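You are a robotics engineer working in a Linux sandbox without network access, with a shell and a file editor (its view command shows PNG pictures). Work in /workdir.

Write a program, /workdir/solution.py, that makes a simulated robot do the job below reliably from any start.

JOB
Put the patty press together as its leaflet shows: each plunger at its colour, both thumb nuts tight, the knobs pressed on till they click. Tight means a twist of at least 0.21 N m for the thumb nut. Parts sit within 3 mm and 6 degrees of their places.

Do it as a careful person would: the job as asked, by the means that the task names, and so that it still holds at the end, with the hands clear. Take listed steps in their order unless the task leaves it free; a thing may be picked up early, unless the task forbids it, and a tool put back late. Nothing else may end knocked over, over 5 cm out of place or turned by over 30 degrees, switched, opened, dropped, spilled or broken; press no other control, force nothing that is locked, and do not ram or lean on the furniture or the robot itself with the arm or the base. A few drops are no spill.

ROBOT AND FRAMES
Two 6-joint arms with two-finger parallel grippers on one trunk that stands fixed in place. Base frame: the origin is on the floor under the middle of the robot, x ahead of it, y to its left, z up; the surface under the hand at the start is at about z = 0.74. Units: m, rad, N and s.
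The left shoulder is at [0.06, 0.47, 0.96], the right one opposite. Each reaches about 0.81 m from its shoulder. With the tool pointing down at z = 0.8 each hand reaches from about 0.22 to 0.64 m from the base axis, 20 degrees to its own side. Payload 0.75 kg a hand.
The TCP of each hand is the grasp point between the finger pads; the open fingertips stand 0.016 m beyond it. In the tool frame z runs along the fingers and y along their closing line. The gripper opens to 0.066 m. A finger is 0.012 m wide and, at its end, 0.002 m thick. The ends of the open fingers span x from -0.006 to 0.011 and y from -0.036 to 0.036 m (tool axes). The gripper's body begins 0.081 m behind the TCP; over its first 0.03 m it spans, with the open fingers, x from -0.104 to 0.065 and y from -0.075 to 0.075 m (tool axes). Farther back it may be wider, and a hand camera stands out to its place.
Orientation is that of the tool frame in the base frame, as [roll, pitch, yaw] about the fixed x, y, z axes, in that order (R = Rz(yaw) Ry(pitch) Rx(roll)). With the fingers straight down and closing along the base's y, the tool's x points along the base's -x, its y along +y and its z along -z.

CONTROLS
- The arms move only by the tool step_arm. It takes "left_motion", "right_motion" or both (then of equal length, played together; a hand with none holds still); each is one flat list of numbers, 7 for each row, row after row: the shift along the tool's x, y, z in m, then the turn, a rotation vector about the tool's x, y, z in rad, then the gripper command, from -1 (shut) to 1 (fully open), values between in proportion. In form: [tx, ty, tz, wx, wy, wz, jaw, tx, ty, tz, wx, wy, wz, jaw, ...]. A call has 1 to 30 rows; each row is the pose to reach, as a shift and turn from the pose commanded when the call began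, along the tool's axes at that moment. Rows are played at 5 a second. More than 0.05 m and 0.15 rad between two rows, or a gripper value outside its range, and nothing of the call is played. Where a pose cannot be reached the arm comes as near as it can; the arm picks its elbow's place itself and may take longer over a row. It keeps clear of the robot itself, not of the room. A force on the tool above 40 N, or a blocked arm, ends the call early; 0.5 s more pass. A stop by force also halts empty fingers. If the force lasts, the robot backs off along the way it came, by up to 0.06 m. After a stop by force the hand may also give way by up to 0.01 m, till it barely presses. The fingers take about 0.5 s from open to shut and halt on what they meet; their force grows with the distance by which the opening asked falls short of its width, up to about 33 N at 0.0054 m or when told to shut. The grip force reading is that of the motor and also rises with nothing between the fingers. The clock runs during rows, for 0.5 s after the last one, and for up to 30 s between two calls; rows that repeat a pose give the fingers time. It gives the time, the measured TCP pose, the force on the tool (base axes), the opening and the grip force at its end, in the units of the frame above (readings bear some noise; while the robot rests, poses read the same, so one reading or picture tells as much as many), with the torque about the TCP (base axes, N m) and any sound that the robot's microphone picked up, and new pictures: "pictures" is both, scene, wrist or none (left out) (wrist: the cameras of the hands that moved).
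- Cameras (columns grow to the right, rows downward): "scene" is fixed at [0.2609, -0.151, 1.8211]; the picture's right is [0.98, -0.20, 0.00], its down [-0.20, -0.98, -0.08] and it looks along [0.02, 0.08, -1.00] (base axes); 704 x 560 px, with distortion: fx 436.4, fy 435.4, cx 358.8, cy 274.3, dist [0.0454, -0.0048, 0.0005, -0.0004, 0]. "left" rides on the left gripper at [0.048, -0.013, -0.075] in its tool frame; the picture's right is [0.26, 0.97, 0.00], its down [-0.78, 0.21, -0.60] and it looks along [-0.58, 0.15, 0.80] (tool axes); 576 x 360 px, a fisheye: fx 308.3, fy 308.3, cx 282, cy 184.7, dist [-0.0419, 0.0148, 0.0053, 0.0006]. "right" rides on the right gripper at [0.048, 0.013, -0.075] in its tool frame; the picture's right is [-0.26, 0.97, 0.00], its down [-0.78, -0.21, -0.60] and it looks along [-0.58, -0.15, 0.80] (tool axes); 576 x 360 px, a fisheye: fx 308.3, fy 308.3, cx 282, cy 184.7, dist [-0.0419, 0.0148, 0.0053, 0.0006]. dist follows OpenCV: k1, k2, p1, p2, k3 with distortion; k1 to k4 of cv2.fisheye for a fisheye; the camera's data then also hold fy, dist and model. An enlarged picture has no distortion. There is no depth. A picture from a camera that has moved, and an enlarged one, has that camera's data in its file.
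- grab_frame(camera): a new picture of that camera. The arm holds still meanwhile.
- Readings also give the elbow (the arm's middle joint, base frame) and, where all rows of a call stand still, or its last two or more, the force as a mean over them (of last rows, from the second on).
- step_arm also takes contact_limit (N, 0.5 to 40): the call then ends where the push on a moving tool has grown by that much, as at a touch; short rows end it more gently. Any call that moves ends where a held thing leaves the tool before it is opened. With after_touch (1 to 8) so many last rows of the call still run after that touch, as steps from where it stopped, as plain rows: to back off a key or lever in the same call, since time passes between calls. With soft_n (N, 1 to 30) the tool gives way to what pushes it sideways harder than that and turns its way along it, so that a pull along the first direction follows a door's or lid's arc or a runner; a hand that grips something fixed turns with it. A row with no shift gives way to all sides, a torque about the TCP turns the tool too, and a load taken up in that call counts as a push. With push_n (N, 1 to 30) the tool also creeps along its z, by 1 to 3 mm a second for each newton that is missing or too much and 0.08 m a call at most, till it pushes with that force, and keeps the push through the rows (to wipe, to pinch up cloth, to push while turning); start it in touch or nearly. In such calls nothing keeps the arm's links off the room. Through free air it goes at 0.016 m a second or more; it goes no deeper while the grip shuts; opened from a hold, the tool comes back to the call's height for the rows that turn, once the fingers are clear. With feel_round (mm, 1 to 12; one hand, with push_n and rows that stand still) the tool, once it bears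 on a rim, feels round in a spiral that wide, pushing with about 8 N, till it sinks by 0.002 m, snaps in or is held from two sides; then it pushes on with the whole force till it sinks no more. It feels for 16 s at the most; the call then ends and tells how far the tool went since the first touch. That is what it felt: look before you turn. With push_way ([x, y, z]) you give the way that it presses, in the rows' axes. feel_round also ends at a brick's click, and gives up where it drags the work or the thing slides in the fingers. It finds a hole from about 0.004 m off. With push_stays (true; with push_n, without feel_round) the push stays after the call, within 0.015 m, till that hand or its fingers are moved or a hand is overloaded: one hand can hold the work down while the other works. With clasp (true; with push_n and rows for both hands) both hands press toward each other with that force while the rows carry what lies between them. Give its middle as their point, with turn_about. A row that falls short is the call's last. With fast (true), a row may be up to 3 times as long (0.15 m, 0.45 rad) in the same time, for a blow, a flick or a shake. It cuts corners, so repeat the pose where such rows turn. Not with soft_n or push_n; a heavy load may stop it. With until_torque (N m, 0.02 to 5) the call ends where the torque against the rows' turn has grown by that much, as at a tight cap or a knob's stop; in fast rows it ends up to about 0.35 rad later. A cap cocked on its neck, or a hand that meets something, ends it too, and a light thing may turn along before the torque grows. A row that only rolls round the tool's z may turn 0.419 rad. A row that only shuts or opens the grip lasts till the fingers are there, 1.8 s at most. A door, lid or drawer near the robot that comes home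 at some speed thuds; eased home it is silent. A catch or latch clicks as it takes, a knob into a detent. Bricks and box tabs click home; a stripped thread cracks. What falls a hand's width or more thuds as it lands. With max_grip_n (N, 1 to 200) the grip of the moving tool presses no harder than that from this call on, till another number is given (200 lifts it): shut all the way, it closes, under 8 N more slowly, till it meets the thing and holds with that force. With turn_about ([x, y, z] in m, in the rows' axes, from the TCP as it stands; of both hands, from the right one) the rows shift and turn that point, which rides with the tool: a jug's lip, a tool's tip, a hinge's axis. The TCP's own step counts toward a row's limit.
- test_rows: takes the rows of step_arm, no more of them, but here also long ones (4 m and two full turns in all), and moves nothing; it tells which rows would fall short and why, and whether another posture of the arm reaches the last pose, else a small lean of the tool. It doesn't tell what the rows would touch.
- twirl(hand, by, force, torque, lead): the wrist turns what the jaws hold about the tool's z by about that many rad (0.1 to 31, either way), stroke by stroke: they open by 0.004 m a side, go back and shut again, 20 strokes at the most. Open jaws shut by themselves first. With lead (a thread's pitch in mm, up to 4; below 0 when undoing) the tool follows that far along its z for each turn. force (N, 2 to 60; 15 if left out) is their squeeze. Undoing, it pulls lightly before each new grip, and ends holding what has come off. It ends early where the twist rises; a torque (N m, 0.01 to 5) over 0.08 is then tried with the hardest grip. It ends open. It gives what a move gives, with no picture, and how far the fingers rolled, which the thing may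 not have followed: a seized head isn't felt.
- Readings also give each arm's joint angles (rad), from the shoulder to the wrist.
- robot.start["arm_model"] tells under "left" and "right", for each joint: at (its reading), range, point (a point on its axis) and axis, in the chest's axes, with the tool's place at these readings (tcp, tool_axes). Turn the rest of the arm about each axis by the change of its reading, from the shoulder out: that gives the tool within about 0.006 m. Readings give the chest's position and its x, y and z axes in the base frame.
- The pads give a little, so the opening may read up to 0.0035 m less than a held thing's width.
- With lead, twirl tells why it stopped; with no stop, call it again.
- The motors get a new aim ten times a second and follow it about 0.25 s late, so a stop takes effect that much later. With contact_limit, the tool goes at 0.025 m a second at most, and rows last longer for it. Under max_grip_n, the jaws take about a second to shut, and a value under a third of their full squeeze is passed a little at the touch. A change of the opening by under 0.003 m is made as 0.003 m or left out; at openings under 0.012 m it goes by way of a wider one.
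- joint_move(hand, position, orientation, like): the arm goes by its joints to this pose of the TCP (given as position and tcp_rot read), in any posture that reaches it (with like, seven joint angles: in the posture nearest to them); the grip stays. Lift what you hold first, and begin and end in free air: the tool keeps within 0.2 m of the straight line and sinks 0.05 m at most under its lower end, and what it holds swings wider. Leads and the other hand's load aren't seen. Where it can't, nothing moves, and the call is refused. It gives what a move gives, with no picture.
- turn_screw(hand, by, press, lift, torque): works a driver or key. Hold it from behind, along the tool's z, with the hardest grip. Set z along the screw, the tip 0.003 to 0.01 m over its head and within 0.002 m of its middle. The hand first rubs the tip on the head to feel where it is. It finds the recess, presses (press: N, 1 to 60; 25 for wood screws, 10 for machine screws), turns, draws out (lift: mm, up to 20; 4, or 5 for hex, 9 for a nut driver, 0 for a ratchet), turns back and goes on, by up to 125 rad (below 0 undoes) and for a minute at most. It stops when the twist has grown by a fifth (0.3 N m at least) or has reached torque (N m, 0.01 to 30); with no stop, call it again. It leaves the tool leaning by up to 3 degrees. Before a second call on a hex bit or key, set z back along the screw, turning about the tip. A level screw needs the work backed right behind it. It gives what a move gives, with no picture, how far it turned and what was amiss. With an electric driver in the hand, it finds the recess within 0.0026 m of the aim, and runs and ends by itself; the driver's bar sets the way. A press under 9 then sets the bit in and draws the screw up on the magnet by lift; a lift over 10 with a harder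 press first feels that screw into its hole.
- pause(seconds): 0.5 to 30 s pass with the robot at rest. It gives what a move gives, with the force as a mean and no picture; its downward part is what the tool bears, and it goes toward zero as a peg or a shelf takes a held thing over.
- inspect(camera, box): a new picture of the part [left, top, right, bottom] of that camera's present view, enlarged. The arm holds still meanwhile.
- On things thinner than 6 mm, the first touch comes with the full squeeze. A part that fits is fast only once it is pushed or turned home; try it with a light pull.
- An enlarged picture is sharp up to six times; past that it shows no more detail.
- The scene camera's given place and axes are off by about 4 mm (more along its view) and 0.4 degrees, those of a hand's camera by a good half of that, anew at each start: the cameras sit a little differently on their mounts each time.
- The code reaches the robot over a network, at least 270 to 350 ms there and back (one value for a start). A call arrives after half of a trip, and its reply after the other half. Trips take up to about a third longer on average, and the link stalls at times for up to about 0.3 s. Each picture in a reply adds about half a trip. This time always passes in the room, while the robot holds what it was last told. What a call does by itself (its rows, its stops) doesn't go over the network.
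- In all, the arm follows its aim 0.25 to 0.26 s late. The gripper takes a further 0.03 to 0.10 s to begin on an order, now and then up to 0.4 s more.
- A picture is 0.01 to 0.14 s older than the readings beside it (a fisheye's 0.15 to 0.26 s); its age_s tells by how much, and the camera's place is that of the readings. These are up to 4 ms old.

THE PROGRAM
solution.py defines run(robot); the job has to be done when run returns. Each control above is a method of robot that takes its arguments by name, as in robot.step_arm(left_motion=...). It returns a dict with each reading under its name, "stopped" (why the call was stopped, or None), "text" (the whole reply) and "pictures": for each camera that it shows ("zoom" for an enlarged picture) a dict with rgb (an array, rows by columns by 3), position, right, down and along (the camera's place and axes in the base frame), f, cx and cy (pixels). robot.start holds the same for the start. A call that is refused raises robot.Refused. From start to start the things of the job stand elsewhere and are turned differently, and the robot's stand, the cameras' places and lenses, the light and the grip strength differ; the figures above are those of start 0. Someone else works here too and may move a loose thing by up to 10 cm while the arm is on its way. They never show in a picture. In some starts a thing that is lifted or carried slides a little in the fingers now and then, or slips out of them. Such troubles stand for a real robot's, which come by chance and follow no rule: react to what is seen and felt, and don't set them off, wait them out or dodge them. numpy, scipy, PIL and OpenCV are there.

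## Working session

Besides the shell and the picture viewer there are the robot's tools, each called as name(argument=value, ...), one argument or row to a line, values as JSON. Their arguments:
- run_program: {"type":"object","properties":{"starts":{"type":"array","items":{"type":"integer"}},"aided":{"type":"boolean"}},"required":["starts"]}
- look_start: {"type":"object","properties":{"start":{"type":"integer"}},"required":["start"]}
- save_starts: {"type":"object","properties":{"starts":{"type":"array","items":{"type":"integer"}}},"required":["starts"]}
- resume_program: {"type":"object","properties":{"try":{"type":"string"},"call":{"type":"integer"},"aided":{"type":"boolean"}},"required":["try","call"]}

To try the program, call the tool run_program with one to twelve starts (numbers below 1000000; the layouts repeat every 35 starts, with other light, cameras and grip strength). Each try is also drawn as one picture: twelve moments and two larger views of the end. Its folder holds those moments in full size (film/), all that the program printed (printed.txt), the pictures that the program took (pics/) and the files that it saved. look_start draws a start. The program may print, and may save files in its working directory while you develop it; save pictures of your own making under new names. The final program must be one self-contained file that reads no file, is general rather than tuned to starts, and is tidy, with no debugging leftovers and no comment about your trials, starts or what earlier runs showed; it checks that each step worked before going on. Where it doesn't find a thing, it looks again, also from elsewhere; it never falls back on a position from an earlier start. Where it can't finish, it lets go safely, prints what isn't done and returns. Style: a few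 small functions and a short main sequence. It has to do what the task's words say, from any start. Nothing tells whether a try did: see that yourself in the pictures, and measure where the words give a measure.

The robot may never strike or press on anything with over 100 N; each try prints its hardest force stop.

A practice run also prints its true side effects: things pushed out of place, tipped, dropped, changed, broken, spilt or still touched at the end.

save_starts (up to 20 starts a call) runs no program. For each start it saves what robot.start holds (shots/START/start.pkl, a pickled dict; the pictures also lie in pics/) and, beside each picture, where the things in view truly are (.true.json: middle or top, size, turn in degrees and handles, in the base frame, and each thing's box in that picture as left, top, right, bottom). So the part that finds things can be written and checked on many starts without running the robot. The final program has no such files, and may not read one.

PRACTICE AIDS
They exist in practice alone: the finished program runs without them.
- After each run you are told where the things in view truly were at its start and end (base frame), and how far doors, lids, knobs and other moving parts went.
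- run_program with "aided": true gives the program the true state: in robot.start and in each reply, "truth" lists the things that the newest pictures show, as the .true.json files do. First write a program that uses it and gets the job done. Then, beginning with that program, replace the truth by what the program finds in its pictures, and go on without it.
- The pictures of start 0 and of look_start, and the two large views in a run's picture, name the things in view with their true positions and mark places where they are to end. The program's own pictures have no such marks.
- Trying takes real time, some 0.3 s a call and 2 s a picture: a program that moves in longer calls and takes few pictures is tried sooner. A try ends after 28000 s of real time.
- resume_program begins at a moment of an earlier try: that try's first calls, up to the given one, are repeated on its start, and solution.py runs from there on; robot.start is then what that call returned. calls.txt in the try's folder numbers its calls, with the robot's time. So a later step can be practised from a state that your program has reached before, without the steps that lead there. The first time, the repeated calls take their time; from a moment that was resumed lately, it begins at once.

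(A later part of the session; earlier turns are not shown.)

```bash
cd /workdir && cat src/a_geom* src/b_shapes*
```

```text
"""Assembles the patty press as its leaflet shows.

The scene camera maps the parts. Each hand finds its own true pose by fitting that map to its camera's
pictures, and is steered joint by joint with its sag and friction allowed for.
"""
from collections import namedtuple
from contextlib import suppress
from itertools import permutations, product

import cv2
import numpy as np
from scipy.ndimage import binary_fill_holes, distance_transform_edt
from scipy.spatial import ConvexHull
from scipy.spatial.transform import Rotation

MM, DEG = 1e-3, np.pi / 180
TABLE = 0.74
UP = np.array([0.0, 0.0, 1.0])
inv, norm = np.linalg.inv, np.linalg.norm


class Failed(Exception):
    """A step that could not be done."""


class Missed(Exception):
    """A thing was not where the map or the hand should have it."""


class Twisted(Missed):
    """A turn was ended by the twist against it."""


# ---------------------------------------------------------------- poses

def turn(vector):
    return cv2.Rodrigues(np.array(vector, float))[0]


def turn_of(matrix):
    return Rotation.from_matrix(matrix).as_rotvec()


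def pose(position=(0, 0, 0), axes=np.eye(3)):
    result = np.eye(4)
    result[:3, :3], result[:3, 3] = axes, position
    return result


def carry(frame, points):
    return np.asarray(points, float) @ frame[:3, :3].T + frame[:3, 3]


def shifted(frame, by):
    return pose(by) @ frame


def backed(tool, by):
    return tool @ pose([0, 0, -by])


def twist(six, pivot):
    """The motion that turns by six[3:] about the pivot and then shifts by six[:3]."""
    axes = turn(six[3:])
    return pose(pivot + six[:3] - axes @ pivot, axes)


def gap(start, end):
    """The shift and the turn from one pose to another, in the base's axes."""
    return np.r_[end[:3, 3] - start[:3, 3], turn_of(end[:3, :3] @ start[:3, :3].T)]


def tilt_of(frame):
    return np.arccos(np.clip(frame[2, 2], -1, 1))


# ---------------------------------------------------------------- shapes (given in mm)

def round_shape(*profile, at=0.0, sides=40):
    """The corners of a convex turned shape, from (radius, height) pairs."""
    angle = np.arange(sides) * 2 * np.pi / sides
    return MM * np.concatenate([np.c_[r * np.cos(angle), at + r * np.sin(angle), z + 0 * angle] for r, z in profile])


def box_shape(xs, ys, zs):
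    return MM * np.array([(x, y, z) for x in xs for y in ys for z in zs], float)


class Solid:
    """A convex shape, which may have a bore along its z."""

    def __init__(self, corners, bore=0.0):
        hull = ConvexHull(corners)
        self.corners, self.planes, self.bore = corners, np.unique(hull.equations.round(7), axis=0), bore
        self.middle = corners.mean(0)
        self.reach = norm(corners - self.middle, axis=1).max()
        skin = np.linspace(corners[hull.simplices], corners[np.roll(hull.simplices, 1, 1)], 2 + int(self.reach / (3 * MM)))
        skin = skin[::-1].reshape(-1, 3)
        self.skin = skin[np.unique(np.round(skin / (5 * MM)), axis=0, return_index=True)[1]]

    def distance(self, points):
        """How near the nearest of the points comes to the solid, at the least."""
        near = points[norm(points - self.middle, axis=1) < self.reach + 0.04]
        return (near @ self.planes[:, :3].T + self.planes[:, 3]).max(1).min(initial=0.04)

    def blocks(self, eye, points, margin):
        """Which lines of sight, ending a little short of their points, pass through the solid grown by margin."""
        rays = points - eye
        length = norm(rays, axis=1)
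        hit = norm(np.cross(rays, self.middle - eye), axis=1) < (self.reach + 2 * abs(margin)) * length
        slope = rays[hit] @ self.planes[:, :3].T
        with np.errstate(divide='ignore', invalid='ignore'):
            cut = (margin - self.planes[:, 3] - self.planes[:, :3] @ eye) / slope
        enter = np.where(slope < 0, cut, 0).max(1, initial=0)
        leave = np.where(slope >= 0, cut, 1).min(1, initial=1)
        leave = np.minimum(leave, 1 - max(0, 3 * margin) / length[hit])
        widest = np.maximum(*(norm(eye[:2] + share.clip(0, 1)[:, None] * rays[hit, :2], axis=1) for share in (enter, leave)))
        hit[hit] = (enter < leave) & (widest >= (self.bore - margin) * (margin < 0))
        return hit


PLATE, PEG_TOP, POST_TOP = 14, 22, 97
PEGS, POSTS = (66, 0, -66), (118, -118)
COLOURS = ('red', 'yellow', 'green')
FINGERTIP = np.r_[box_shape((-2.6, 7.3), (0.2, 2), (16.9,)), box_shape((-19.5, 16.4), (4.9, 23.3), (-30,))]
BODIES = {
    'disc': [round_shape((22.6, 0), (23.3, 0.7), (23.3, 14), (22.3, 15))],
    'ring': [round_shape((27.8, 0), (27.8, 42))],
    'plunger': [round_shape((21.8, 0), (23.2, 1.5), (23.2, 12.4), (22.4, 13.3)),
                round_shape((5.8, 13), (5.8, 93), (5, 94), sides=16),
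                round_shape((3.9, 93.5), (3.9, 103), (2.8, 104), sides=16)],
    'spacer': [round_shape((10.8, 0), (11.3, 0.5), (11.3, 54.5), (10.8, 55), sides=24)],
    'bar': [box_shape((-16, 16), (-135, 135), (0, 12))],
    'nut': [round_shape((14.75, 5), (14.75, 15))],
    'knob': [round_shape((11.6, 0), (11.6, 13), sides=24),
             round_shape((17, 12.5), (17.8, 13.3), (17.8, 22.3), (16.5, 23.6), (9, 26))],
    'base': [box_shape((-47.5, 47.5), (-135, 135), (0, PLATE))]
    + [round_shape((5, PLATE), (5, 78), (4, POST_TOP - 1), (3, POST_TOP), at=y, sides=12) for y in POSTS]
    + [round_shape((4, PLATE), (4, PEG_TOP - 1), (3, PEG_TOP), at=y, sides=12) for y in PEGS],
    'tip': [FINGERTIP],
    'finger': [FINGERTIP, np.r_[box_shape((-19.5, 16.4), (5, 24), (-29,)), box_shape((-12, 12), (39,), (-29,)),
                                box_shape((-23, 23), (6, 37), (-43,)), box_shape((-30, 28), (4, 42), (-81,))]],
    'hand': [box_shape((-25, 25), (-75, 75), (-105, -81)), box_shape((-104, 0), (-22, 22), (-135, -83)),
             box_shape((0, 66), (-30, 30), (-100, -70)), box_shape((-32, 32), (-30, 30), (-230, -81))],
}
SOLIDS = {kind: [Solid(corners, 24.1 * MM * (kind == 'ring')) for corners in shapes] for kind, shapes in BODIES.items()}
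FACES = {
    'ring': [(round_shape((27.8, 42)), 'grey'), (round_shape((24.1, 42)), '-grey')],
    'nut': [(round_shape((4.3, 15), sides=20), 'hole')],
    'base': [(box_shape((-47.5, 47.5), (-135, 135), (PLATE,)), 'grey')],
}
UNDERSIDES = {'disc': round_shape((6.3, 0), sides=20), 'nut': round_shape((8.7, 0), sides=20), 'knob': round_shape((4.2, 0), sides=20)}
# From near by, shiny parts show no steady colour, but these borders show as steps of any kind.
SHINY = {
    'ring': BODIES['ring'] + [round_shape((27.8, 42)), round_shape((24.1, 42)), round_shape((24.1, 0))],
    'spacer': BODIES['spacer'] + [round_shape((6, 55), sides=20)],
    'bar': BODIES['bar'] + [box_shape((-16, 16), (-135, 135), (12,))]
    + [round_shape((6.9 if y in PEGS else 5.5, 12), at=y, sides=20) for y in PEGS + POSTS],
}
NEAR = 0.3
# the tilts (degrees) other than upright at which a part can rest
RESTS = {'disc': (90, 180), 'ring': (90,), 'plunger': (102,), 'spacer': (90,), 'bar': (), 'nut': (90, 180), 'knob': (65, 90, 180)}


class Part:
    """A rigid thing, with its frame under the middle of its foot."""

    def __init__(self, kind, tone, frame, labels=()):
        self.kind, self.tone, self.frame, self.labels = kind, tone, frame, labels
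        self.solids = SOLIDS[kind]
        self.fitted, self.fast, self.moves, self.origin = False, False, 0, frame

    def __str__(self):
        return f'{self.tone} {self.kind}' if self.tone in COLOURS else self.kind

    @property
    def place(self):
        return self.frame[:3, 3]

    @property
    def corners(self):
        return carry(self.frame, np.concatenate([solid.corners for solid in self.solids]))

    @property
    def height(self):
        return max(solid.corners[:, 2].max() for solid in self.solids)

    @property
    def middle(self):
        return carry(self.frame, self.height / 2 * UP)

    @property
    def lying(self):
        return abs(self.frame[2, 2]) < 0.8

    @property
    def freedom(self):
        """How far the part may be off its frame, in each of the six ways."""
        if self.fitted:
            return np.array([1.2 * MM, 1.2 * MM, 0.5 * MM, 0.6 * DEG, 0.6 * DEG, 0])
        askew, long = self.corners[:, 2].min() > TABLE + 8 * MM, self.lying or self.kind in ('bar', 'base')
        return np.r_[5 * MM, 5 * MM, askew * np.array([2 * MM, 3 * DEG, 3 * DEG]), long * 4 * DEG]

    def at(self, frame):
        return Part(self.kind, self.tone, frame)

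    def resting(self, tilt, yaw, spot):
        """The part as it would rest at a tilt (degrees), with its middle over a spot."""
        part = self.at(pose(axes=turn(UP * yaw) @ turn((0, tilt * DEG, 0))) @ pose(-self.height / 2 * UP))
        return self.at(shifted(part.frame, spot - min(part.place[2], part.corners[:, 2].min()) * UP))

    def outlines(self, eye):
        """Convex shapes whose borders show in a picture, each with the tone inside it."""
        if self.kind in SHINY and (norm(eye - self.place) < NEAR or self.lying and self.tone == 'grey'):
            return [(corners, 'any') for corners in SHINY[self.kind]]
        shapes = [] if self.tone == 'grey' else [(solid.corners, self.tone) for solid in self.solids]
        labels = [(box_shape((-44.9, -32.3), (y - 25, y + 25), (PLATE,)), tone) for y, tone in zip(PEGS, self.labels)]
        if self.kind in UNDERSIDES and carry(inv(self.frame), eye)[2] < 0:
            return shapes + [(UNDERSIDES[self.kind], 'any')]
        return shapes + FACES.get(self.kind, []) + labels
```

```bash
cd /workdir && cat src/c_vision* src/d_survey*
```

```text
# ---------------------------------------------------------------- pictures

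WOOD = np.array([1.0, 0.81, 0.58])
EDGE_WEIGHT = 0.25


def ramp(value, low, high):
    return np.clip((value - low) / (high - low), 0, 1)


def likeness(rgb, tone):
    """How much colours, scaled so that the table reads as WOOD, look like a tone (0 to 1)."""
    if tone[0] == '-':
        return 1 - likeness(rgb, tone[1:])
    red, green, blue = np.moveaxis(np.maximum(rgb, 0) + 0.03, -1, 0)
    warm, cool = np.log(red / green), np.log(blue / green)
    if tone == 'teal':
        return ramp(warm, 0.0, -0.45) * ramp(cool, -0.45, -0.25) * ramp(cool, 0.35, 0.2)
    if tone == 'green':
        return ramp(warm, 0.0, -0.45) * ramp(cool, -0.15, -0.35)
    if tone == 'blue':
        return ramp(warm, 0.0, -0.35) * ramp(cool, 0.1, 0.3)
    if tone == 'red':
        return ramp(warm, 0.35, 0.7) * ramp(cool, -0.55, -0.35)
    if tone == 'yellow':
        return ramp(cool, -0.42, -0.85) * ramp(warm, -0.2, 0) * ramp(red, 0.15, 0.35)
    if tone == 'brass':
        glare = ramp(green, 1.15, 1.3) * ramp(cool, -0.03, -0.12)
        return np.maximum(glare, ramp(cool, -0.42, -0.7) * ramp(warm, -0.2, 0) * ramp(red, 0.15, 0.35))
    if tone == 'grey':
        return ramp(cool, -0.3, -0.1) * ramp(abs(warm), 0.3, 0.15) * ramp(green, 0.15, 0.45)
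    if tone == 'black':
        return ramp(red + green + blue, 1.6, 0.9) * ramp(abs(warm), 0.6, 0.4)
    if tone == 'hole':
        return ramp(red, 0.65, 0.3)
    return ramp(abs(warm - 0.21), 0.2, 0.1) * ramp(abs(cool + 0.37), 0.27, 0.17) * ramp(red, 0.25, 0.45)


def wood_colour(rgb, otherwise):
    pixels = rgb[::3, ::3].reshape(-1, 3) + 1.0
    warm, cool = np.log(pixels[:, 0] / pixels[:, 1]), np.log(pixels[:, 2] / pixels[:, 1])
    wood = (warm > 0.04) & (warm < 0.45) & (cool < -0.15) & (cool > -0.65) & (pixels[:, 0] > 60)
    return np.median(pixels[wood], axis=0) if wood.mean() > 0.08 else otherwise


class View:
    """A picture with its camera."""

    def __init__(self, picture, wood=140 * WOOD):
        self.lens = picture
        self.frame = pose(picture['position'], Rotation.from_matrix(
            np.column_stack([picture['right'], picture['down'], picture['along']])).as_matrix())
        self.wood = wood_colour(picture['rgb'], wood)
        self.rgb = cv2.GaussianBlur((picture['rgb'] * (WOOD / self.wood)).astype(np.float32), (0, 0), 0.7)
        self.size = np.array(self.rgb.shape[1::-1])

    @property
    def eye(self):
        return self.frame[:3, 3]

    def project(self, points):
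        x, y, z = np.moveaxis((points - self.eye) @ self.frame[:3, :3], -1, 0)
        lens, across = self.lens, np.hypot(x, y) + 1e-12
        if lens.get('model') == 'fisheye':
            angle = np.arctan2(across, z)
            scale = angle * np.polyval([*lens['dist'][::-1], 1], angle ** 2) / across
        else:
            scale = 1 / np.maximum(z, 1e-6)
            scale = scale * np.polyval([*lens.get('dist', (0, 0))[1::-1], 1], (across * scale) ** 2)
        return np.stack([lens['cx'] + lens['f'] * scale * x, lens['cy'] + lens.get('fy', lens['f']) * scale * y], -1)

    def covers(self, pixels, margin=0):
        return ((pixels >= margin) & (pixels <= self.size - 1 - margin)).all(-1)

    def sample(self, pixels, image=None):
        grid = np.clip(pixels, -1, self.size).astype(np.float32)
        return cv2.remap(self.rgb if image is None else image, grid[..., 0], grid[..., 1], cv2.INTER_LINEAR,
                         borderMode=cv2.BORDER_REPLICATE)


def border(view, corners, spacing):
    """Points along a convex shape's border as the view sees it, and the same points nudged outward."""
    sight = corners.mean(0) - view.eye
    sight /= norm(sight)
    side = np.cross(sight, np.eye(3)[np.argmin(abs(sight))])
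    side /= norm(side)
    rays = corners - view.eye
    if (rays @ sight).min() < 0.002:
        return np.zeros((2, 0, 3))
    flat = rays @ np.c_[side, np.cross(sight, side)] / (rays @ sight)[:, None]
    order = cv2.convexHull((1e3 * flat).astype(np.float32), returnPoints=False).ravel()
    start, end = rays[order], rays[np.roll(order, -1)]
    normal = np.cross(end, start)
    span = norm(normal, axis=1) / (norm(start, axis=1) * norm(end, axis=1)) * view.lens['f']
    total = np.r_[0, np.cumsum(span)]
    count = int(np.clip(total[-1] / spacing, 12, 400))
    along = np.interp((np.arange(count) + 0.5) / count * total[-1], total, np.arange(len(total)))
    edge = along.astype(int)
    points = view.eye + start[edge] + (along - edge)[:, None] * (end - start)[edge]
    return np.array([points, points + 0.5 * MM * normal[edge] / norm(normal[edge], axis=1)[:, None]])


class Edges:
    """The borders of some parts that a view should show, given all things that may hide them."""

    def __init__(self, view, parts, things, spacing=4.0):
        found = [(border(view, carry(part.frame, corners), spacing), tone, index)
                 for index, part in enumerate(parts) for corners, tone in part.outlines(view.eye)]
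        points, outside = np.concatenate([pair for pair, _, _ in found], axis=1)
        tones = np.concatenate([[tone] * pair.shape[1] for pair, tone, _ in found])
        owner = np.concatenate([[index] * pair.shape[1] for pair, _, index in found]).astype(int)
        shown = view.covers(view.project(points), 4)
        for thing in things:
            back = inv(thing.frame)
            own = owner == (parts.index(thing) if thing in parts else -1)
            for chosen, margin in ((own & shown, -0.2 * MM), (~own & shown, 1.0 * MM)):
                for solid in thing.solids if chosen.any() else ():
                    shown[chosen] &= ~solid.blocks(carry(back, view.eye), carry(back, points[chosen]), margin)
            alike = shown & (tones == thing.tone) & (thing.tone != 'grey')
            for solid in thing.solids if alike.any() else ():
                shown[alike] &= ~solid.blocks(carry(back, view.eye), carry(back, 3 * outside[alike] - 2 * view.eye), 0)
        self.points, self.outside, self.tones, self.owner = points[shown], outside[shown], tones[shown], owner[shown]

    def in_picture(self, view, motion):
        pixels = view.project(carry(motion, self.points))
        normals = view.project(carry(motion, self.outside)) - pixels
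        return pixels, normals / (norm(normals, axis=1)[:, None] + 1e-12)

    def search(self, view, motion, reach):
        """Looks across each border for the step out of its tone; gives pixels, normals and strengths."""
        pixels, normals = self.in_picture(view, motion)
        steps = np.arange(-np.ceil(reach) - 2.5, np.ceil(reach) + 2.6, 0.5)
        line = view.sample(pixels[:, None] + steps[:, None] * normals[:, None])
        like = np.zeros(line.shape[:2])
        for tone in set(self.tones) - {'any'}:
            like[self.tones == tone] = likeness(line[self.tones == tone], tone)
        slope = norm(line[:, 6:-4] - line[:, 4:-6], axis=2)
        drop = np.where(self.tones[:, None] == 'any', ramp(slope, 0.02, 0.1), np.clip(like[:, 1:-9] - like[:, 9:-1], 0, 1))
        steps, rows = steps[5:-5], np.arange(len(line))
        peak = np.pad((slope[:, 1:-1] >= slope[:, :-2]) & (slope[:, 1:-1] >= slope[:, 2:]), ((0, 0), (1, 1)))
        strength = peak * drop * ramp(slope, 0.01, 0.06)
        best = np.argmax(strength * slope ** 0.3 * (1 - 0.5 * (steps / steps[-1]) ** 2), axis=1).clip(1, len(steps) - 2)
        before, top, after = (slope[rows, best + k] for k in (-1, 0, 1))
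        offset = steps[best] + 0.25 * np.clip((after - before) / (2 * top - before - after + 1e-9), -1, 1)
        found = pixels + offset[:, None] * normals
        return found, normals, ramp(strength[rows, best], 0.1, 0.5) * view.covers(found, 2)


class Fit:
    """The rigid motion about a pivot that brings parts onto their borders in some views.

    spread holds how far (m, rad) each of the six ways is expected to be off (0 holds that way fixed), or is the
    root of their covariance. support tells for each part how much of its expected border was found, seen how
    many points of it were expected, and doubt is the covariance that is left.
    """

    def __init__(self, views, parts, things, pivot, spread, reaches=(8, 4, 2)):
        edges = [(view, Edges(view, parts, things)) for view in views]
        edges = [(view, edge) for view, edge in edges if len(edge.points)]
        self.spread = np.diag(spread) if np.ndim(spread) == 1 else spread
        self.pivot, self.amounts, self.doubt = pivot, np.zeros(6), self.spread @ self.spread.T
        self.seen, self.support = np.zeros(len(parts)), np.zeros(len(parts))
        if edges:
            for reach in reaches:
                found = [edge.search(view, self.motion, reach) for view, edge in edges]
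                for width in (reach / 2, reach / 3, reach / 4):
                    misfit, strength = self.improve(edges, found, max(width, 0.5))
            owner = np.concatenate([edge.owner for _, edge in edges])
            self.seen = np.bincount(owner, minlength=len(parts))
            self.support = np.bincount(owner, strength * (abs(misfit) < 1.5), len(parts)) / np.maximum(self.seen, 1)

    @property
    def motion(self):
        return twist(self.spread @ self.amounts, self.pivot)

    @property
    def quality(self):
        return self.support @ self.seen / self.seen.sum() if self.seen.sum() >= 12 else 0.0

    @property
    def merit(self):
        """How many more of the expected points were found than missed."""
        return (2 * self.support - 1) @ self.seen

    def improve(self, edges, found, width):
        def misfit_at(amounts):
            motion = twist(self.spread @ amounts, self.pivot)
            return np.concatenate([((view.project(carry(motion, edge.points)) - pixels) * normals).sum(1)
                                   for (view, edge), (pixels, normals, _) in zip(edges, found)])
        misfit, strength = misfit_at(self.amounts), np.concatenate([strength for _, _, strength in found])
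        slopes = np.stack([(misfit_at(self.amounts + 1e-4 * way) - misfit) * 1e4 for way in np.eye(6)], 1)
        weight = EDGE_WEIGHT * strength / (1 + (misfit / (2 * width)) ** 2) ** 2
        cover = inv(slopes.T @ (weight[:, None] * slopes) + np.eye(6))
        step = -cover @ (slopes.T @ (weight * misfit) + self.amounts)
        self.amounts, self.doubt = self.amounts + step, self.spread @ cover @ self.spread.T
        return misfit + slopes @ step, strength


def best_guess(view, parts, things, pivot, guesses):
    """Of many motions (rows of six), the one that lays the parts' borders best onto the picture."""
    edges = Edges(view, parts, things, spacing=10.0)
    if not len(edges.points):
        return np.eye(4)
    _, normals = edges.in_picture(view, np.eye(4))
    moved = np.einsum('gij,nj->gni', Rotation.from_rotvec(guesses[:, 3:]).as_matrix(), edges.points - pivot) + pivot + guesses[:, None, :3]
    pixels, score = view.project(moved), np.zeros(len(guesses))
    for tone in set(edges.tones) - {'any'}:
        like, pick = cv2.GaussianBlur(likeness(view.rgb, tone).astype(np.float32), (0, 0), 2.0), edges.tones == tone
        at, out = pixels[:, pick], 3 * normals[pick]
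        score += ((view.sample(at - out, like) - view.sample(at + out, like)) * view.covers(at)).sum(1)
    return twist(guesses[np.argmax(score)], pivot)


def grid(*ranges):
    """All combinations of (half width, step) ranges; 0 stands for a way that is held."""
    axes = [np.arange(-r[0], r[0] + 1e-9, r[1]) if r else [0.0] for r in ranges]
    return np.stack(np.meshgrid(*axes, indexing='ij'), -1).reshape(-1, len(axes))


# ---------------------------------------------------------------- finding the parts from above

AREA, CELL = ((0.2, -0.55), (0.86, 0.68)), 1.5 * MM
LEVELS = np.arange(14, 300, 15) * MM
COUNTS, ALL_PARTS = {'disc': 3, 'ring': 3, 'spacer': 2, 'nut': 2}, 17
# kind, tone, and the heights and the radius (mm) of its widest round
ROUND_PARTS = [('disc', 'teal', (10,), 23.5), ('ring', 'grey', (42,), 28), ('spacer', 'black', (3, 53), 11),
               *[('plunger', tone, (8,), 23.5) for tone in COLOURS],
               *[('knob', tone, (20,), 18) for tone in COLOURS], ('nut', 'brass', (15,), 15)]


class Plan:
    """Views from one place, flattened onto level planes over the working area."""

    xy = np.stack(np.meshgrid(*[np.arange(low, high, CELL) for low, high in zip(*AREA)], indexing='ij'), -1)

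    def __init__(self, views):
        self.views, self.eye, self.levels = views, views[0].eye, {}

    def likeness(self, tone, height):
        if height not in self.levels:
            points = np.dstack([self.xy, np.full(self.xy.shape[:2], TABLE + height * MM)])
            rgb = self.levels[height] = np.zeros(points.shape, np.float32)
            for view in self.views:
                pixels = view.project(points)
                np.copyto(rgb, view.sample(pixels), where=view.covers(pixels, 1)[..., None])
        return likeness(self.levels[height], tone).astype(np.float32)

    def along_sight(self, points, level):
        """Where the lines of sight through some points meet a level."""
        return self.eye + (points - self.eye) * (level - self.eye[2]) / (points[..., 2:] - self.eye[2])

    def patch(self, hulls):
        """The cells within the convex outlines of some sets of points."""
        mask = np.zeros(self.xy.shape[:2], np.uint8)
        for points in hulls:
            cells = np.round((points[:, :2] - self.xy[0, 0]) / CELL).astype(np.int32)
            cv2.fillConvexPoly(mask, cv2.convexHull(cells[:, ::-1].copy()), 1)
        return mask > 0

    def hidden_by(self, things):
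        return grown(self.patch(self.along_sight(carry(thing.frame, solid.corners), TABLE)
                                for thing in things for solid in thing.solids), 3)

    def peaks(self, score, count, apart):
        score = score.copy()
        for _ in range(count):
            at = np.unravel_index(np.argmax(score), score.shape)
            if score[at] > 0.15:
                yield self.xy[at], score[at]
            score[norm(self.xy - self.xy[at], axis=2) < apart] = 0


def grown(mask, by):
    """The mask grown by so many mm, or shrunk."""
    if by < 0:
        return ~grown(~mask, -by)
    return distance_transform_edt(~mask, CELL / MM) <= by if mask.any() else mask


def band_mean(image, inner, outer):
    """The mean over a round band (mm) about each cell of a plan."""
    span = np.arange(-int(outer * MM / CELL) - 1, int(outer * MM / CELL) + 2) * CELL / MM
    distance = np.hypot(span[:, None], span)
    kernel = ((distance >= inner) & (distance <= outer)).astype(np.float32)
    return cv2.filter2D(image, -1, kernel / kernel.sum())


def round_score(plan, kind, tone, height, radius):
    like = plan.likeness(tone, height)
    if kind == 'ring':
        score = (band_mean(like, 25.3, 27.7) - band_mean(like, 30, 34)) * band_mean(plan.likeness('hole', height), 0, 18)
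    elif kind == 'nut':
        score = (band_mean(like, 6, 14) - band_mean(like, 18, 22)) * band_mean(plan.likeness('hole', height), 0, 2.5)
    else:
        score = np.minimum(band_mean(like, 0, radius / 2), band_mean(like, 0.75 * radius, radius - 1))
        score -= band_mean(like, radius + 1.5, radius + 5.5)
    return score * ramp(band_mean(plan.likeness('wood', 0), radius + 5, radius + 25), 0.15, 0.45)


def settle(views, part, things, reaches=(5, 3, 2)):
    """Moves a part's frame onto its borders in the views."""
    fit = Fit(views, [part], things + [part] * (part not in things), part.place.copy(), part.freedom, reaches)
    part.frame = fit.motion @ part.frame
    return fit


def long_blobs(plan, mask, length, width):
    """The frames of the mask's patches that are about this long and wide (mm)."""
    for contour in cv2.findContours(mask.astype(np.uint8), cv2.RETR_EXTERNAL, cv2.CHAIN_APPROX_NONE)[0]:
        corners = plan.xy[0, 0] + CELL * cv2.boxPoints(cv2.minAreaRect(contour))[:, ::-1]
        short, long = sorted([corners[1] - corners[0], corners[2] - corners[1]], key=norm)
        if abs(norm(long) / MM - length) < 0.12 * length and abs(norm(short) / MM - width) < 0.3 * width + 3:
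            yield pose([*corners.mean(0), TABLE], turn(UP * np.arctan(-long[0] / (long[1] + 1e-9))))


def find_base(plan):
    """The base, from its row of three coloured labels."""
    tones = [plan.likeness(tone, PLATE) for tone in COLOURS]
    row = cv2.morphologyEx(cv2.morphologyEx(1.0 * (sum(tones) > 0.5), cv2.MORPH_OPEN, np.ones((3, 3))),
                           cv2.MORPH_CLOSE, np.ones((15, 15)))
    found = []
    for frame in long_blobs(plan, row, 182, 13):
        for half_turn in (0, np.pi):
            middle = frame @ pose(axes=turn(UP * half_turn)) @ pose([39 * MM, 0, 0])
            spots = (carry(middle, [(-39 * MM, y * MM, 0) for y in PEGS])[:, :2] - plan.xy[0, 0]) / CELL
            labels = [COLOURS[np.argmax([like[tuple(spot.round().astype(int))] for like in tones])] for spot in spots]
            if len(set(labels)) == 3:
                found.append(Part('base', 'grey', middle, labels))
    return max(found, key=lambda base: settle(plan.views, base, []).quality, default=None)


def lacking(things, kind, tone):
    return COUNTS.get(kind, 1) - sum((thing.kind, thing.tone) == (kind, tone) for thing in things)


def find_bar(plan, known):
    bars = [Part('bar', 'blue', frame) for frame in long_blobs(plan, plan.likeness('blue', 6) > 0.5, 270, 34)]
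    return [bar for bar in bars if settle(plan.views, bar, known).quality > 0.5][:1]


def find_standing(plan, known, foreign, kind, tone, heights, radius):
    """The parts of one sort that stand on the table, upright or upside down, apart from the known things."""
    count, found = lacking(known, kind, tone), []
    scores = np.min([round_score(plan, kind, tone, height, radius) for height in heights], 0)
    for xy, score in plan.peaks(scores, COUNTS.get(kind, 1) + 4, 1.5 * radius * MM):
        part = Part(kind, tone, pose([*xy, TABLE]))
        if not foreign.covers(part) and not any(overlap(part, other) for other in known):
            found.append((settle(plan.views, part, known).quality, score, part))
    found.sort(key=lambda entry: -entry[0] * entry[1])
    if DEBUG: print(kind, tone, [(round(float(s), 2), round(float(t), 2)) for s, t, _ in found])  # dev
    return [right_way_up(plan, part, known) for quality, _, part in found[:count] if quality > 0.4]


def right_way_up(plan, part, known):
    """The part as it stands, or upside down if that explains the views better."""
    if part.kind not in UNDERSIDES:
        return part
    return max(part, part.resting(180, 0, part.place), key=lambda guess: settle(plan.views, guess, known).merit)


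def find_fallen(plan, known, foreign, kind, tone):
    """A part that lies on its side or on the base, as the best way to explain a patch of its tone."""
    patches = (plan.likeness(tone, 0) > 0.5) & ~foreign.cells & ~plan.hidden_by(known[tone != 'grey':])
    patches, guesses = grown(grown(grown(grown(patches, 3), -6), 14), -11), []
    for contour in cv2.findContours(patches.astype(np.uint8), cv2.RETR_EXTERNAL, cv2.CHAIN_APPROX_NONE)[0]:
        middle, radius = cv2.minEnclosingCircle(contour)
        if 10 * MM < radius * CELL < 65 * MM:
            guesses += rests_at(plan, Part(kind, tone, pose()), np.r_[plan.xy[0, 0] + CELL * np.array(middle[::-1]), TABLE], known[0])
    fits = [(settle(plan.views, guess, known, (8, 5, 3, 2)), guess) for guess in guesses]
    if DEBUG: print(kind, [(round(f.merit), round(f.quality, 2), round(tilt_of(g.frame) / DEG), g.place.round(3)) for f, g in sorted(fits, key=lambda pair: -pair[0].merit)[:4]])  # dev
    return [guess for fit, guess in sorted(fits, key=lambda pair: -pair[0].merit)[:1] if fit.quality > 0.55 and not foreign.covers(guess)]


def rests_at(plan, part, spot, base):
    """All the ways in which a part may rest, on the table or on the base, so that it is seen against a spot."""
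    for tilt, floor in product((0, *RESTS[part.kind]), (TABLE, TABLE + PLATE * MM)):
        for yaw in np.arange(0, 360, 20 if tilt % 180 else 360) * DEG:
            middle = part.resting(tilt, yaw, floor * UP).middle
            guess = part.resting(tilt, yaw, np.r_[plan.along_sight(spot, middle[2])[:2], floor])
            if overlap(guess, base, 0) == (floor > TABLE):
                yield guess


def find_parts(plan, known, foreign):
    """The parts that are not yet among the known things, of which the base is the first."""
    things = known + (find_bar(plan, known) if lacking(known, 'bar', 'blue') else [])
    for sort in ROUND_PARTS:
        things += find_standing(plan, things, foreign, *sort) if lacking(things, *sort[:2]) else []
    for kind, tone, _, _ in ROUND_PARTS:
        things += find_fallen(plan, things, foreign, kind, tone) if lacking(things, kind, tone) else []
    return things[len(known):]


def overlap(part, other, margin=5 * MM):
    """Whether a part's middle lies within another thing's outline, seen from above."""
    return cv2.pointPolygonTest(cv2.convexHull(other.corners[:, :2].astype(np.float32)), tuple(part.middle[:2]), True) > -margin


def foreign_cells(plan, things):
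    """The cells of the table that show neither wood nor any of the things."""
    wood = grown(grown(plan.likeness('wood', 0) > 0.5, -3), 3)
    table = plan.patch([plan.xy[grown(wood, -12)]])
    return binary_fill_holes(grown(table, 12) & ~wood & ~plan.hidden_by(things))


class Foreign:
    """Marks on the table and other people's things, which are taken to be the taller the wider they are."""

    def __init__(self, cells):
        self.cells, self.bulky = cells, grown(grown(cells, -12), 12)
        inward, xy = distance_transform_edt(self.bulky, CELL)[::4, ::4], Plan.xy[::4, ::4]
        top = np.clip(3 * inward, 75 * MM, 0.3)
        layers = [(inward > 0) & (level <= top) & ((level > top - 15 * MM) | (inward < 7 * MM)) for level in LEVELS]
        self.cloud = np.concatenate([np.c_[xy[layer], np.full(layer.sum(), TABLE + level)] for level, layer in zip(LEVELS, layers)])

    def covers(self, part):
        return self.bulky[norm(Plan.xy - part.middle[:2], axis=2) < 5 * MM].any()
```

```bash
cd /workdir && cat src/e_arm* src/f_plan*
```

```text
# ---------------------------------------------------------------- the arms

SHOULDERS = {'left': np.array([0.06, 0.47, 0.96]), 'right': np.array([0.06, -0.47, 0.96])}
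UPPER, CRANK, FORE, HAND = np.hypot(0.05955, 0.3), np.arctan2(0.05955, 0.3), 0.3, 0.1997
AXES = np.eye(3)[[2, 1, 1, 2, 1, 2]]
LINKS = np.array([(0, 0, 0), (0.05955, 0, 0.3), (0, 0, FORE), (0, 0, 0), (0, 0, HAND), (0, 0, 0)])
LOWEST, HIGHEST = np.array([(-2.9, 2.9), (-1.7, 1.24), (CRANK + 0.42, 2.6), (-2.0, 2.0), (0.2, 2.12), (-2.92, 2.92)]).T
STIFFNESS = np.array([70.0, 265.0, 230.0, 30.0, 75.0, 20.0])
WIDEST, PINCH, TIP = 0.066, np.array([2, 0, 10]) * MM, np.array([2.3, 0, 16.9]) * MM


def chain(shoulder, joints):
    """The frame after each link; the last one is the tool's."""
    frames = [pose(shoulder)]
    for angle, axis, link in zip(joints, AXES, LINKS):
        axes = turn(axis * angle)
        frames.append(frames[-1] @ pose(axes @ link, axes))
    return frames[1:]


def jacobian(shoulder, joints):
    frames = np.array(chain(shoulder, joints))
    axes = np.einsum('nij,nj->ni', frames[:, :3, :3], AXES)
    return np.c_[np.cross(axes, frames[-1, :3, 3] - np.r_[[shoulder], frames[:-1, :3, 3]]), axes].T


def solve(shoulder, tool):
    """The joint angles for a pose of the tool, with the elbow up; out of reach, the elbow comes out straight."""
    x, y, z = wrist = tool[:3, 3] - HAND * tool[:3, 2] - shoulder
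    bend = np.arccos(np.clip((wrist @ wrist - UPPER ** 2 - FORE ** 2) / (2 * UPPER * FORE), -1, 1))
    heading = np.arctan2(y, x)
    upper = np.arctan2(np.hypot(x, y), z) - np.arctan2(FORE * np.sin(bend), UPPER + FORE * np.cos(bend))
    rest = turn((0, -upper - bend, 0)) @ turn((0, 0, -heading)) @ tool[:3, :3]
    return np.array([heading, upper - CRANK, bend + CRANK, np.arctan2(rest[1, 2], rest[0, 2]),
                     np.arccos(np.clip(rest[2, 2], -1, 1)), np.arctan2(rest[2, 1], -rest[2, 0])])


def sag_and_play(joints):
    """How far each joint hangs past its command, and how far friction holds it off that."""
    fore = FORE * np.sin(joints[1] + joints[2])
    out = UPPER * np.sin(joints[1] + CRANK) + fore
    return (np.array([0, 0.043 * out, 0.031 * fore + 0.013 * np.sin(joints[1] + joints[2] + joints[4]), 0, 0, 0]),
            np.array([0.0044, 0.0015 + 0.0217 * out, 0.005, 0.0014, 0.001, 0.0046]))


class Arm:
    """What is known of one arm. Its error holds six joint offsets and a shift, which turn readings into the map's poses."""

    def __init__(self, side, reply):
        self.side, self.shoulder = side, SHOULDERS[side]
        self.error, self.doubt = np.zeros(9), np.diag(np.square([0.02, 0.02, 0.02, 0.05, 0.05, 0.05] + [0.008] * 3))
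        self.opening, self.load, self.held, self.grip, self.jolted = WIDEST, 0.0, None, None, True
        self.lens_shifts, self.wood, self.seen_at = [], 140 * WOOD, None
        self.aim, self.shunned, self.grip_seen = None, [], False
        self.read(reply)
        self.command = self.reading

    def read(self, reply):
        axes = Rotation.from_euler('xyz', reply[f'{self.side}_tcp_rot']).as_matrix()
        self.reading, self.width = pose(reply[f'{self.side}_position'], axes), reply[f'{self.side}_width']
        self.joints, self.torque = solve(self.shoulder, self.reading), np.array(reply[f'{self.side}_wrist_torque'])

    @property
    def tool(self):
        return self.tool_at(self.joints)

    @property
    def slack(self):
        """How far the held part could slide down and still be held."""
        return max(0, self.held.at(self.tool @ self.grip).corners[:, 2].max() - carry(self.tool, TIP)[2])

    def tool_at(self, joints):
        return shifted(chain(self.shoulder, joints + self.error[:6])[-1], self.error[6:])

    def joints_for(self, tool):
        return solve(self.shoulder, shifted(tool, -self.error[6:])) - self.error[:6]

    def reaches(self, tool, spare=0.0):
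        joints = self.joints_for(tool)
        return np.all((joints > LOWEST + spare) & (joints < HIGHEST - spare))

    def drawn_in(self, tool):
        """The pose, drawn level toward the shoulder as far as needed to reach it."""
        inward = (self.shoulder - tool[:3, 3]) * (1, 1, 0)
        for _ in range(60):
            if self.joints_for(tool)[2] > LOWEST[2]:
                break
            tool = shifted(tool, 0.004 * inward)
        return tool

    def give(self, joints, force):
        """How far the joints give under a force at the tool."""
        return jacobian(self.shoulder, joints)[:3].T @ force / STIFFNESS

    def commands(self, path, pushes):
        """The poses to command so that the joints follow a path while the tool pushes with these forces.

        Each joint is led by its friction the way it goes; the last pose lets the lead go.
        """
        way, before, result = np.zeros(6), self.joints, []
        for index, (joints, push) in enumerate(zip(path, pushes)):
            way = np.clip(way + (joints - before) / 0.0015, -1, 1) * (index < len(path) - 1)
            sag, play = sag_and_play(joints)
            aim = joints - sag + play * way + self.give(joints, push + self.load * UP)
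            result.append(chain(self.shoulder, np.clip(aim, LOWEST - 0.1, HIGHEST - 0.02))[-1])
            before = joints
        return result

    def weigh(self, aim):
        """Learns what the hand bears from how far it hangs under its aim."""
        drop = (self.tool_at(aim) - self.tool)[2, 3]
        self.load += 0.7 * np.clip(drop / (jacobian(self.shoulder, aim)[2] @ self.give(aim, UP)), -3, 3)
        self.load = np.clip(self.load, -3, 6)

    def fingers(self, tool, width):
        return [Part('finger', 'black', tool @ np.diag([1, side, 1, 1]) @ pose([0, width / 2, 0])) for side in (1, -1)]

    def body(self, tool, width):
        return self.fingers(tool, width) + [Part('hand', 'black', tool)]


def eased(length, step):
    """Shares of a way, one for each row, that start and end gently and never step farther than this."""
    count = int(np.ceil(length / step))
    speeds = np.r_[0.3, 0.7, np.ones(count - 2), 0.7, 0.3] if count > 2 else np.ones(count + 1)
    return np.cumsum(speeds) / speeds.sum()


def joint_path(arm, stops):
    """Rows of joint angles through some stops."""
    path = []
    for start, end in zip(stops, stops[1:]):
        sweep = [jacobian(arm.shoulder, joints) @ (end - start) for joints in (start, (start + end) / 2, end)]
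        length = max(max(norm(six[:3]) / 0.033, norm(six[3:]) / 0.115) for six in sweep)
        path += [start + share * (end - start) for share in eased(length, 1.0)] if length > 0.02 else [end]
    return path


def line_paths(arms, ends, step, spin=0.08):
    """Rows of joint angles for each arm, that take the points between the fingertips along straight lines together."""
    sixes = [gap(arm.tool @ pose(PINCH), end @ pose(PINCH)) for arm, end in zip(arms, ends)]
    shares = eased(max(max(norm(six[:3]) / step, norm(six[3:]) / spin) for six in sixes), 1.0)
    return [[arm.joints_for(arm.drawn_in(twist(share * six, carry(arm.tool, PINCH)) @ arm.tool)) for share in shares]
            for arm, six in zip(arms, sixes)]


def short_steps(rows):
    """The rows of poses (one for each arm) that follow the first, with more between those that lie too far apart."""
    for starts, ends in zip(rows, rows[1:]):
        sixes = [gap(start, end) for start, end in zip(starts, ends)]
        count = 1 + int(max(max(norm(six[:3]) / 0.047, norm(six[3:]) / 0.14) for six in sixes))
        for share in np.arange(1, count + 1) / count:
            yield [twist(share * six, start[:3, 3]) @ start for start, six in zip(starts, sixes)]


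class Body:
    """The robot's calls, in terms of the arms."""

    def __init__(self, robot):
        self.robot, self.heard = robot, ''
        self.arms = [Arm(side, robot.start) for side in SHOULDERS]

    def call(self, name, **arguments):
        try:
            reply = getattr(self.robot, name)(**arguments)
        except self.robot.Refused as refusal:
            raise Missed(str(refusal)) from refusal
        self.heard += str(reply.get('heard') or '')
        for arm in self.arms:
            arm.read(reply)
        if extra := [l for l in reply['text'].splitlines() if not l.startswith(('left', 'right', 'chest', 'time'))]: log('TEXT', extra)  # dev
        return reply

    def joint_move(self, arm, reading):
        self.call('joint_move', hand=arm.side, position=reading[:3, 3].tolist(),
                  orientation=Rotation.from_matrix(reading[:3, :3]).as_euler('xyz').tolist())
        arm.command, arm.jolted = reading, False

    def play(self, arms, paths, pushes=None, look=False, **options):
        """Plays rows of joint angles, one path for each arm, and comes to rest at their ends."""
        paths = [list(path) + [path[-1]] * 3 for path in paths]
        pushes = np.zeros((len(paths[0]), 3)) if pushes is None else list(pushes) + [pushes[-1]] * 3
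        plans = list(short_steps(np.stack([[arm.command, *arm.commands(path, pushes)] for arm, path in zip(arms, paths)], 1)))
        calls = np.array_split(plans, -(-len(plans) // 26))
        for rows in calls:
            motions = {f'{arm.side}_motion': [float(x) for command in rows[:, index] for x in self.row(arm, command)]
                       for index, arm in enumerate(arms)}
            reply = self.call('step_arm', pictures='wrist' if look and rows is calls[-1] else 'none', **motions, **options)
            stopped = reply['stopped'] or 'a hand fell short of its aim' * ('out of reach' in reply['text'])
            for arm, command in zip(arms, rows[-1]):
                arm.command = arm.commands([arm.joints], [0 * UP])[0] if stopped else command
                arm.jolted |= bool(stopped)
            if stopped:
                raise (Twisted if 'torque' in stopped else Missed)(stopped)
        return reply

    @staticmethod
    def row(arm, command):
        step = inv(arm.command) @ command
        return [*step[:3, 3], *turn_of(step[:3, :3]), max(-1.0, 2 * arm.opening / WIDEST - 1)]

    def glide(self, arms, paths, look=False):
        """Plays paths through free air, and checks that the hands get to their ends."""
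        reply = self.play(arms, paths, look=look)
        for arm, path in zip(arms, paths):
            if (off := norm(gap(arm.tool, arm.tool_at(path[-1]))[:3])) > 6 * MM: log('OFF', off * 1e3, arm.jolted)  # dev
            if norm(gap(arm.tool, arm.tool_at(path[-1]))[:3]) > 14 * MM and not arm.jolted:
                raise Missed(f'the {arm.side} hand met something')
            arm.weigh(path[-1])
        return reply

    def move(self, arms, ends, step=0.012, look=False):
        return self.glide(arms, line_paths(arms, ends, step), look)

    def align(self, arms, ends, within=0.6 * MM):
        """Moves till the readings put each tool right over its end."""
        for _ in range(5):
            self.move(arms, ends, 0.008)
            misses = np.array([gap(arm.tool, end) for arm, end in zip(arms, ends)])
            if norm(misses[:, :2], axis=1).max() < within and abs(misses[:, 2]).max() < 3 * within:
                break
        log('align', _, misses * 1e3, [arm.load for arm in arms])  # dev

    def set_jaws(self, arms, opening):
        for arm in arms:
            arm.opening = opening
        return self.call('step_arm', pictures='none',
                         **{f'{arm.side}_motion': self.row(arm, arm.command) * 3 for arm in arms})
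# ---------------------------------------------------------------- planning grasps and routes

# kind: its width across the grip, the grip's height over its foot and the opening to come and go with (mm)
GRIPS = {'disc': (47, 10.5, 62), 'ring': (56, 29, 66), 'plunger': (12, 50, 30), 'spacer': (23, 41, 37),
         'bar': (32, 10, 41), 'nut': (30, 11, 42), 'knob': (36, 19, 50)}
GRIPS = {kind: namedtuple('Grip', 'width height opening')(*np.array(sizes) * MM) for kind, sizes in GRIPS.items()}
LEANS, HEADINGS = np.arange(-176, 181, 4) * DEG, np.arange(36) * 10 * DEG
HOVER = 22 * MM
# points along the front edge of the robot's own stand
STAND = np.array(list(product((0.13, 0.155, 0.18), np.arange(-0.8, 0.8, 0.01), (0.8, 0.83))))
Hold = namedtuple('Hold', 'cost arm tool end', defaults=(np.inf, None, None, None))


def way_out(part, frame, tool):
    """How far the tool has to back off along its axis from a part at this frame to be clear over it or beside it."""
    along, height = -tool[:3, 2] @ frame[:3, 2], carry(inv(frame) @ tool, PINCH)[2]
    beyond, along = part.height - height if along > 0 else height, np.clip(abs(along), 0.1, 0.999)
    return min((beyond + 9 * MM) / along, (GRIPS[part.kind].width / 2 + 14 * MM) / np.sqrt(1 - along ** 2))


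def cloud_of(things):
    return np.concatenate([carry(thing.frame, solid.skin) for thing in things for solid in thing.solids])


def clearance(pieces, cloud):
    """How near some moving pieces come to the cloud's points beside them, or the hand to the table, which the fingertips may skim."""
    nearest = 0.04
    for piece in pieces:
        corners = piece.corners
        low, high = corners.min(0), corners.max(0)
        near = cloud[cloud[:, 2] > low[2] - (piece.kind != 'finger') * 0.04]
        for way in (0, 1):
            near = near[(near[:, way] > low[way] - 0.04) & (near[:, way] < high[way] + 0.04)]
        near = carry(inv(piece.frame), near)
        nearest = min(nearest, *(solid.distance(near) for solid in piece.solids))
        nearest = min(nearest, {'hand': low[2] - TABLE, 'finger': 8 * (low[2] - TABLE)}.get(piece.kind, nearest))
    return nearest


def grasp_pose(point, heading, lean):
    """The tool pinching a point with its closing line square to the z axis; a positive lean has the camera behind the fingers."""
    axes = turn(UP * heading) @ turn((0, -lean, 0)) @ np.diag([-1.0, 1.0, -1.0])
    return pose(point - axes @ PINCH, axes)


class Stances:
    """The ways for an arm to hold a part with its foot at a frame, and up to rise over it, worked out lean by lean.

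    Leans count from the part's own axis. Poses like the shunned ones, in which something went wrong, cost more.
    """

    def __init__(self, arm, part, frame, cloud, rise=15 * MM):
        self.arm, self.part, self.frame, self.rise, self.cloud, self.known = arm, part, frame, rise, cloud, {}
        self.point = UP * (part.height - GRIPS['disc'].height if part.frame[2, 2] < -0.8 else GRIPS[part.kind].height)
        lying = part.at(frame).lying
        ahead = (UP if lying else frame[:3, 3] - arm.shoulder) @ frame[:3, :3]
        steepness = 0.75 if frame is part.frame else 0.99
        self.headings = np.arctan2(ahead[1], ahead[0]) - HEADINGS[abs(np.cos(HEADINGS)) >= lying * steepness]
        if part.kind == 'bar':
            side = np.sign(frame[1, 1] * arm.shoulder[1])
            self.point, self.headings = self.point + (0, side * POSTS[0] * MM, 0), [-side * np.pi / 2]

    def price(self, lean):
        """What a lean costs: it should be slight, and leave the part's foot in the camera's view."""
        slant, foot = abs(abs(lean) - tilt_of(self.frame)), abs(self.point[2] * np.sin(lean) - 3 * MM)
        return (slant / (35 * DEG)) ** 2 + 0.15 * (lean < 0) + 1.5 * ramp(foot, 0.022, 0.04) if slant < 66 * DEG else np.inf

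    def cost(self, tool):
        """How awkward it is to come and go with open fingers, and to grip and lift the part in this pose."""
        arm, (width, _, opening), room = self.arm, GRIPS[self.part.kind], np.inf
        raised, out = shifted(tool, self.rise * UP), backed(tool, way_out(self.part, self.frame, tool) + 4 * MM)
        if not all(arm.reaches(stop, 0.02) for stop in (tool, raised, out)):
            return np.inf
        for stop, apart in ((tool, opening), (tool, width), (raised, width), (arm.drawn_in(backed(out, HOVER)), opening)):
            room = min(room, clearance(arm.body(stop, apart), self.cloud) / MM)
            if room < 0:
                return np.inf
        joints = np.array([arm.joints_for(stop) for stop in (raised, out)])
        tight = np.maximum(0, 0.25 - np.minimum(joints - LOWEST, HIGHEST - joints).min(0)) @ (0, 0, 7, 2, 2, 3)
        shunned = sum(norm(gap(tool, other) * np.repeat((50, 4), 3)) < 1 for other in arm.shunned)
        return 3 * max(0, 1 - room / 16) ** 2 + 4 * max(0, 3.5 - room) + tight + shunned + 4 * tool[2, 1] ** 2

    def costs(self, tools):
        return [self.cost(tool) for tool in tools]

    def at(self, lean):
        if lean not in self.known:
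            tools = [self.frame @ grasp_pose(self.point, heading, lean) for heading in self.headings]
            self.known[lean] = [(cost, self.arm.joints_for(tool)[5], tool)
                                for cost, tool in zip(self.costs(tools), tools) if cost < np.inf]
        return self.known[lean]


def screwed(tool, frame, angle):
    """The pose turned clockwise about the upright through a frame."""
    return twist(np.r_[0, 0, 0, -angle * UP], frame[:3, 3]) @ tool


def best_stroke(costs):
    """The cost and the angle of the handiest turn from the first of some poses that follow each other clockwise."""
    return min(zip(np.maximum.accumulate(costs)[5:14] + 5 / HEADINGS[5:14], HEADINGS[5:14]))


class Strokes(Stances):
    """Stances from which the part can also be turned clockwise, the farther the better."""

    def costs(self, tools):
        costs = super().costs(tools)
        return [best_stroke(np.roll(costs, -index))[0] for index in range(len(tools))]


def best_hold(start, end):
    """The best way for one arm to take a part from one stance to another."""
    best = Hold()
    for price, lean in sorted((start.price(lean) + end.price(lean), lean) for lean in LEANS):
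        if price < best.cost and start.at(lean):
            for (cost, roll, tool), (end_cost, end_roll, end_tool) in product(start.at(lean), end.at(lean)):
                total = price + cost + end_cost + abs(roll - end_roll) * (0.1 + abs(np.sin(lean)))
                if total < best.cost:
                    best = Hold(total, start.arm, tool, end_tool)
    return best


def route(arm, end, cloud):
    """Rows of joint angles to a pose: up, across and down, no higher than needed to keep clear."""
    def room(joints):
        tool = arm.tool_at(joints)
        load = [arm.held.at(shifted(tool @ arm.grip, -drop * UP)) for drop in drops]
        lowest = [piece.corners[:, 2].min() - TABLE for piece in load] + [tool[2, 3] - 0.017 - TABLE]
        pieces = arm.body(tool, max(arm.width, arm.opening))
        return min(*lowest, clearance(pieces + load, cloud), clearance(pieces[:2], cloud + 0.02 * UP))
    options, drops = [], {0, max(0, arm.slack - HOVER)} if arm.held else ()
    for height in np.arange(min(arm.tool[2, 3], end[2, 3]), TABLE + 0.36, 0.02):
        stops = [arm.joints_for(arm.drawn_in(shifted(tool, max(0, height - tool[2, 3]) * UP))) for tool in (arm.tool, end)]
        least = min(room(joints) for joints in np.linspace(*stops, 4 + int(norm(stops[1] - stops[0]) / 0.04)))
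        options.append((least, stops))
        if least > 0.02:
            break
    least, stops = max(options, key=lambda option: option[0])
    log('route', least * 1e3, len(options))  # dev
    return joint_path(arm, [arm.joints, *stops, arm.joints_for(end)])
```

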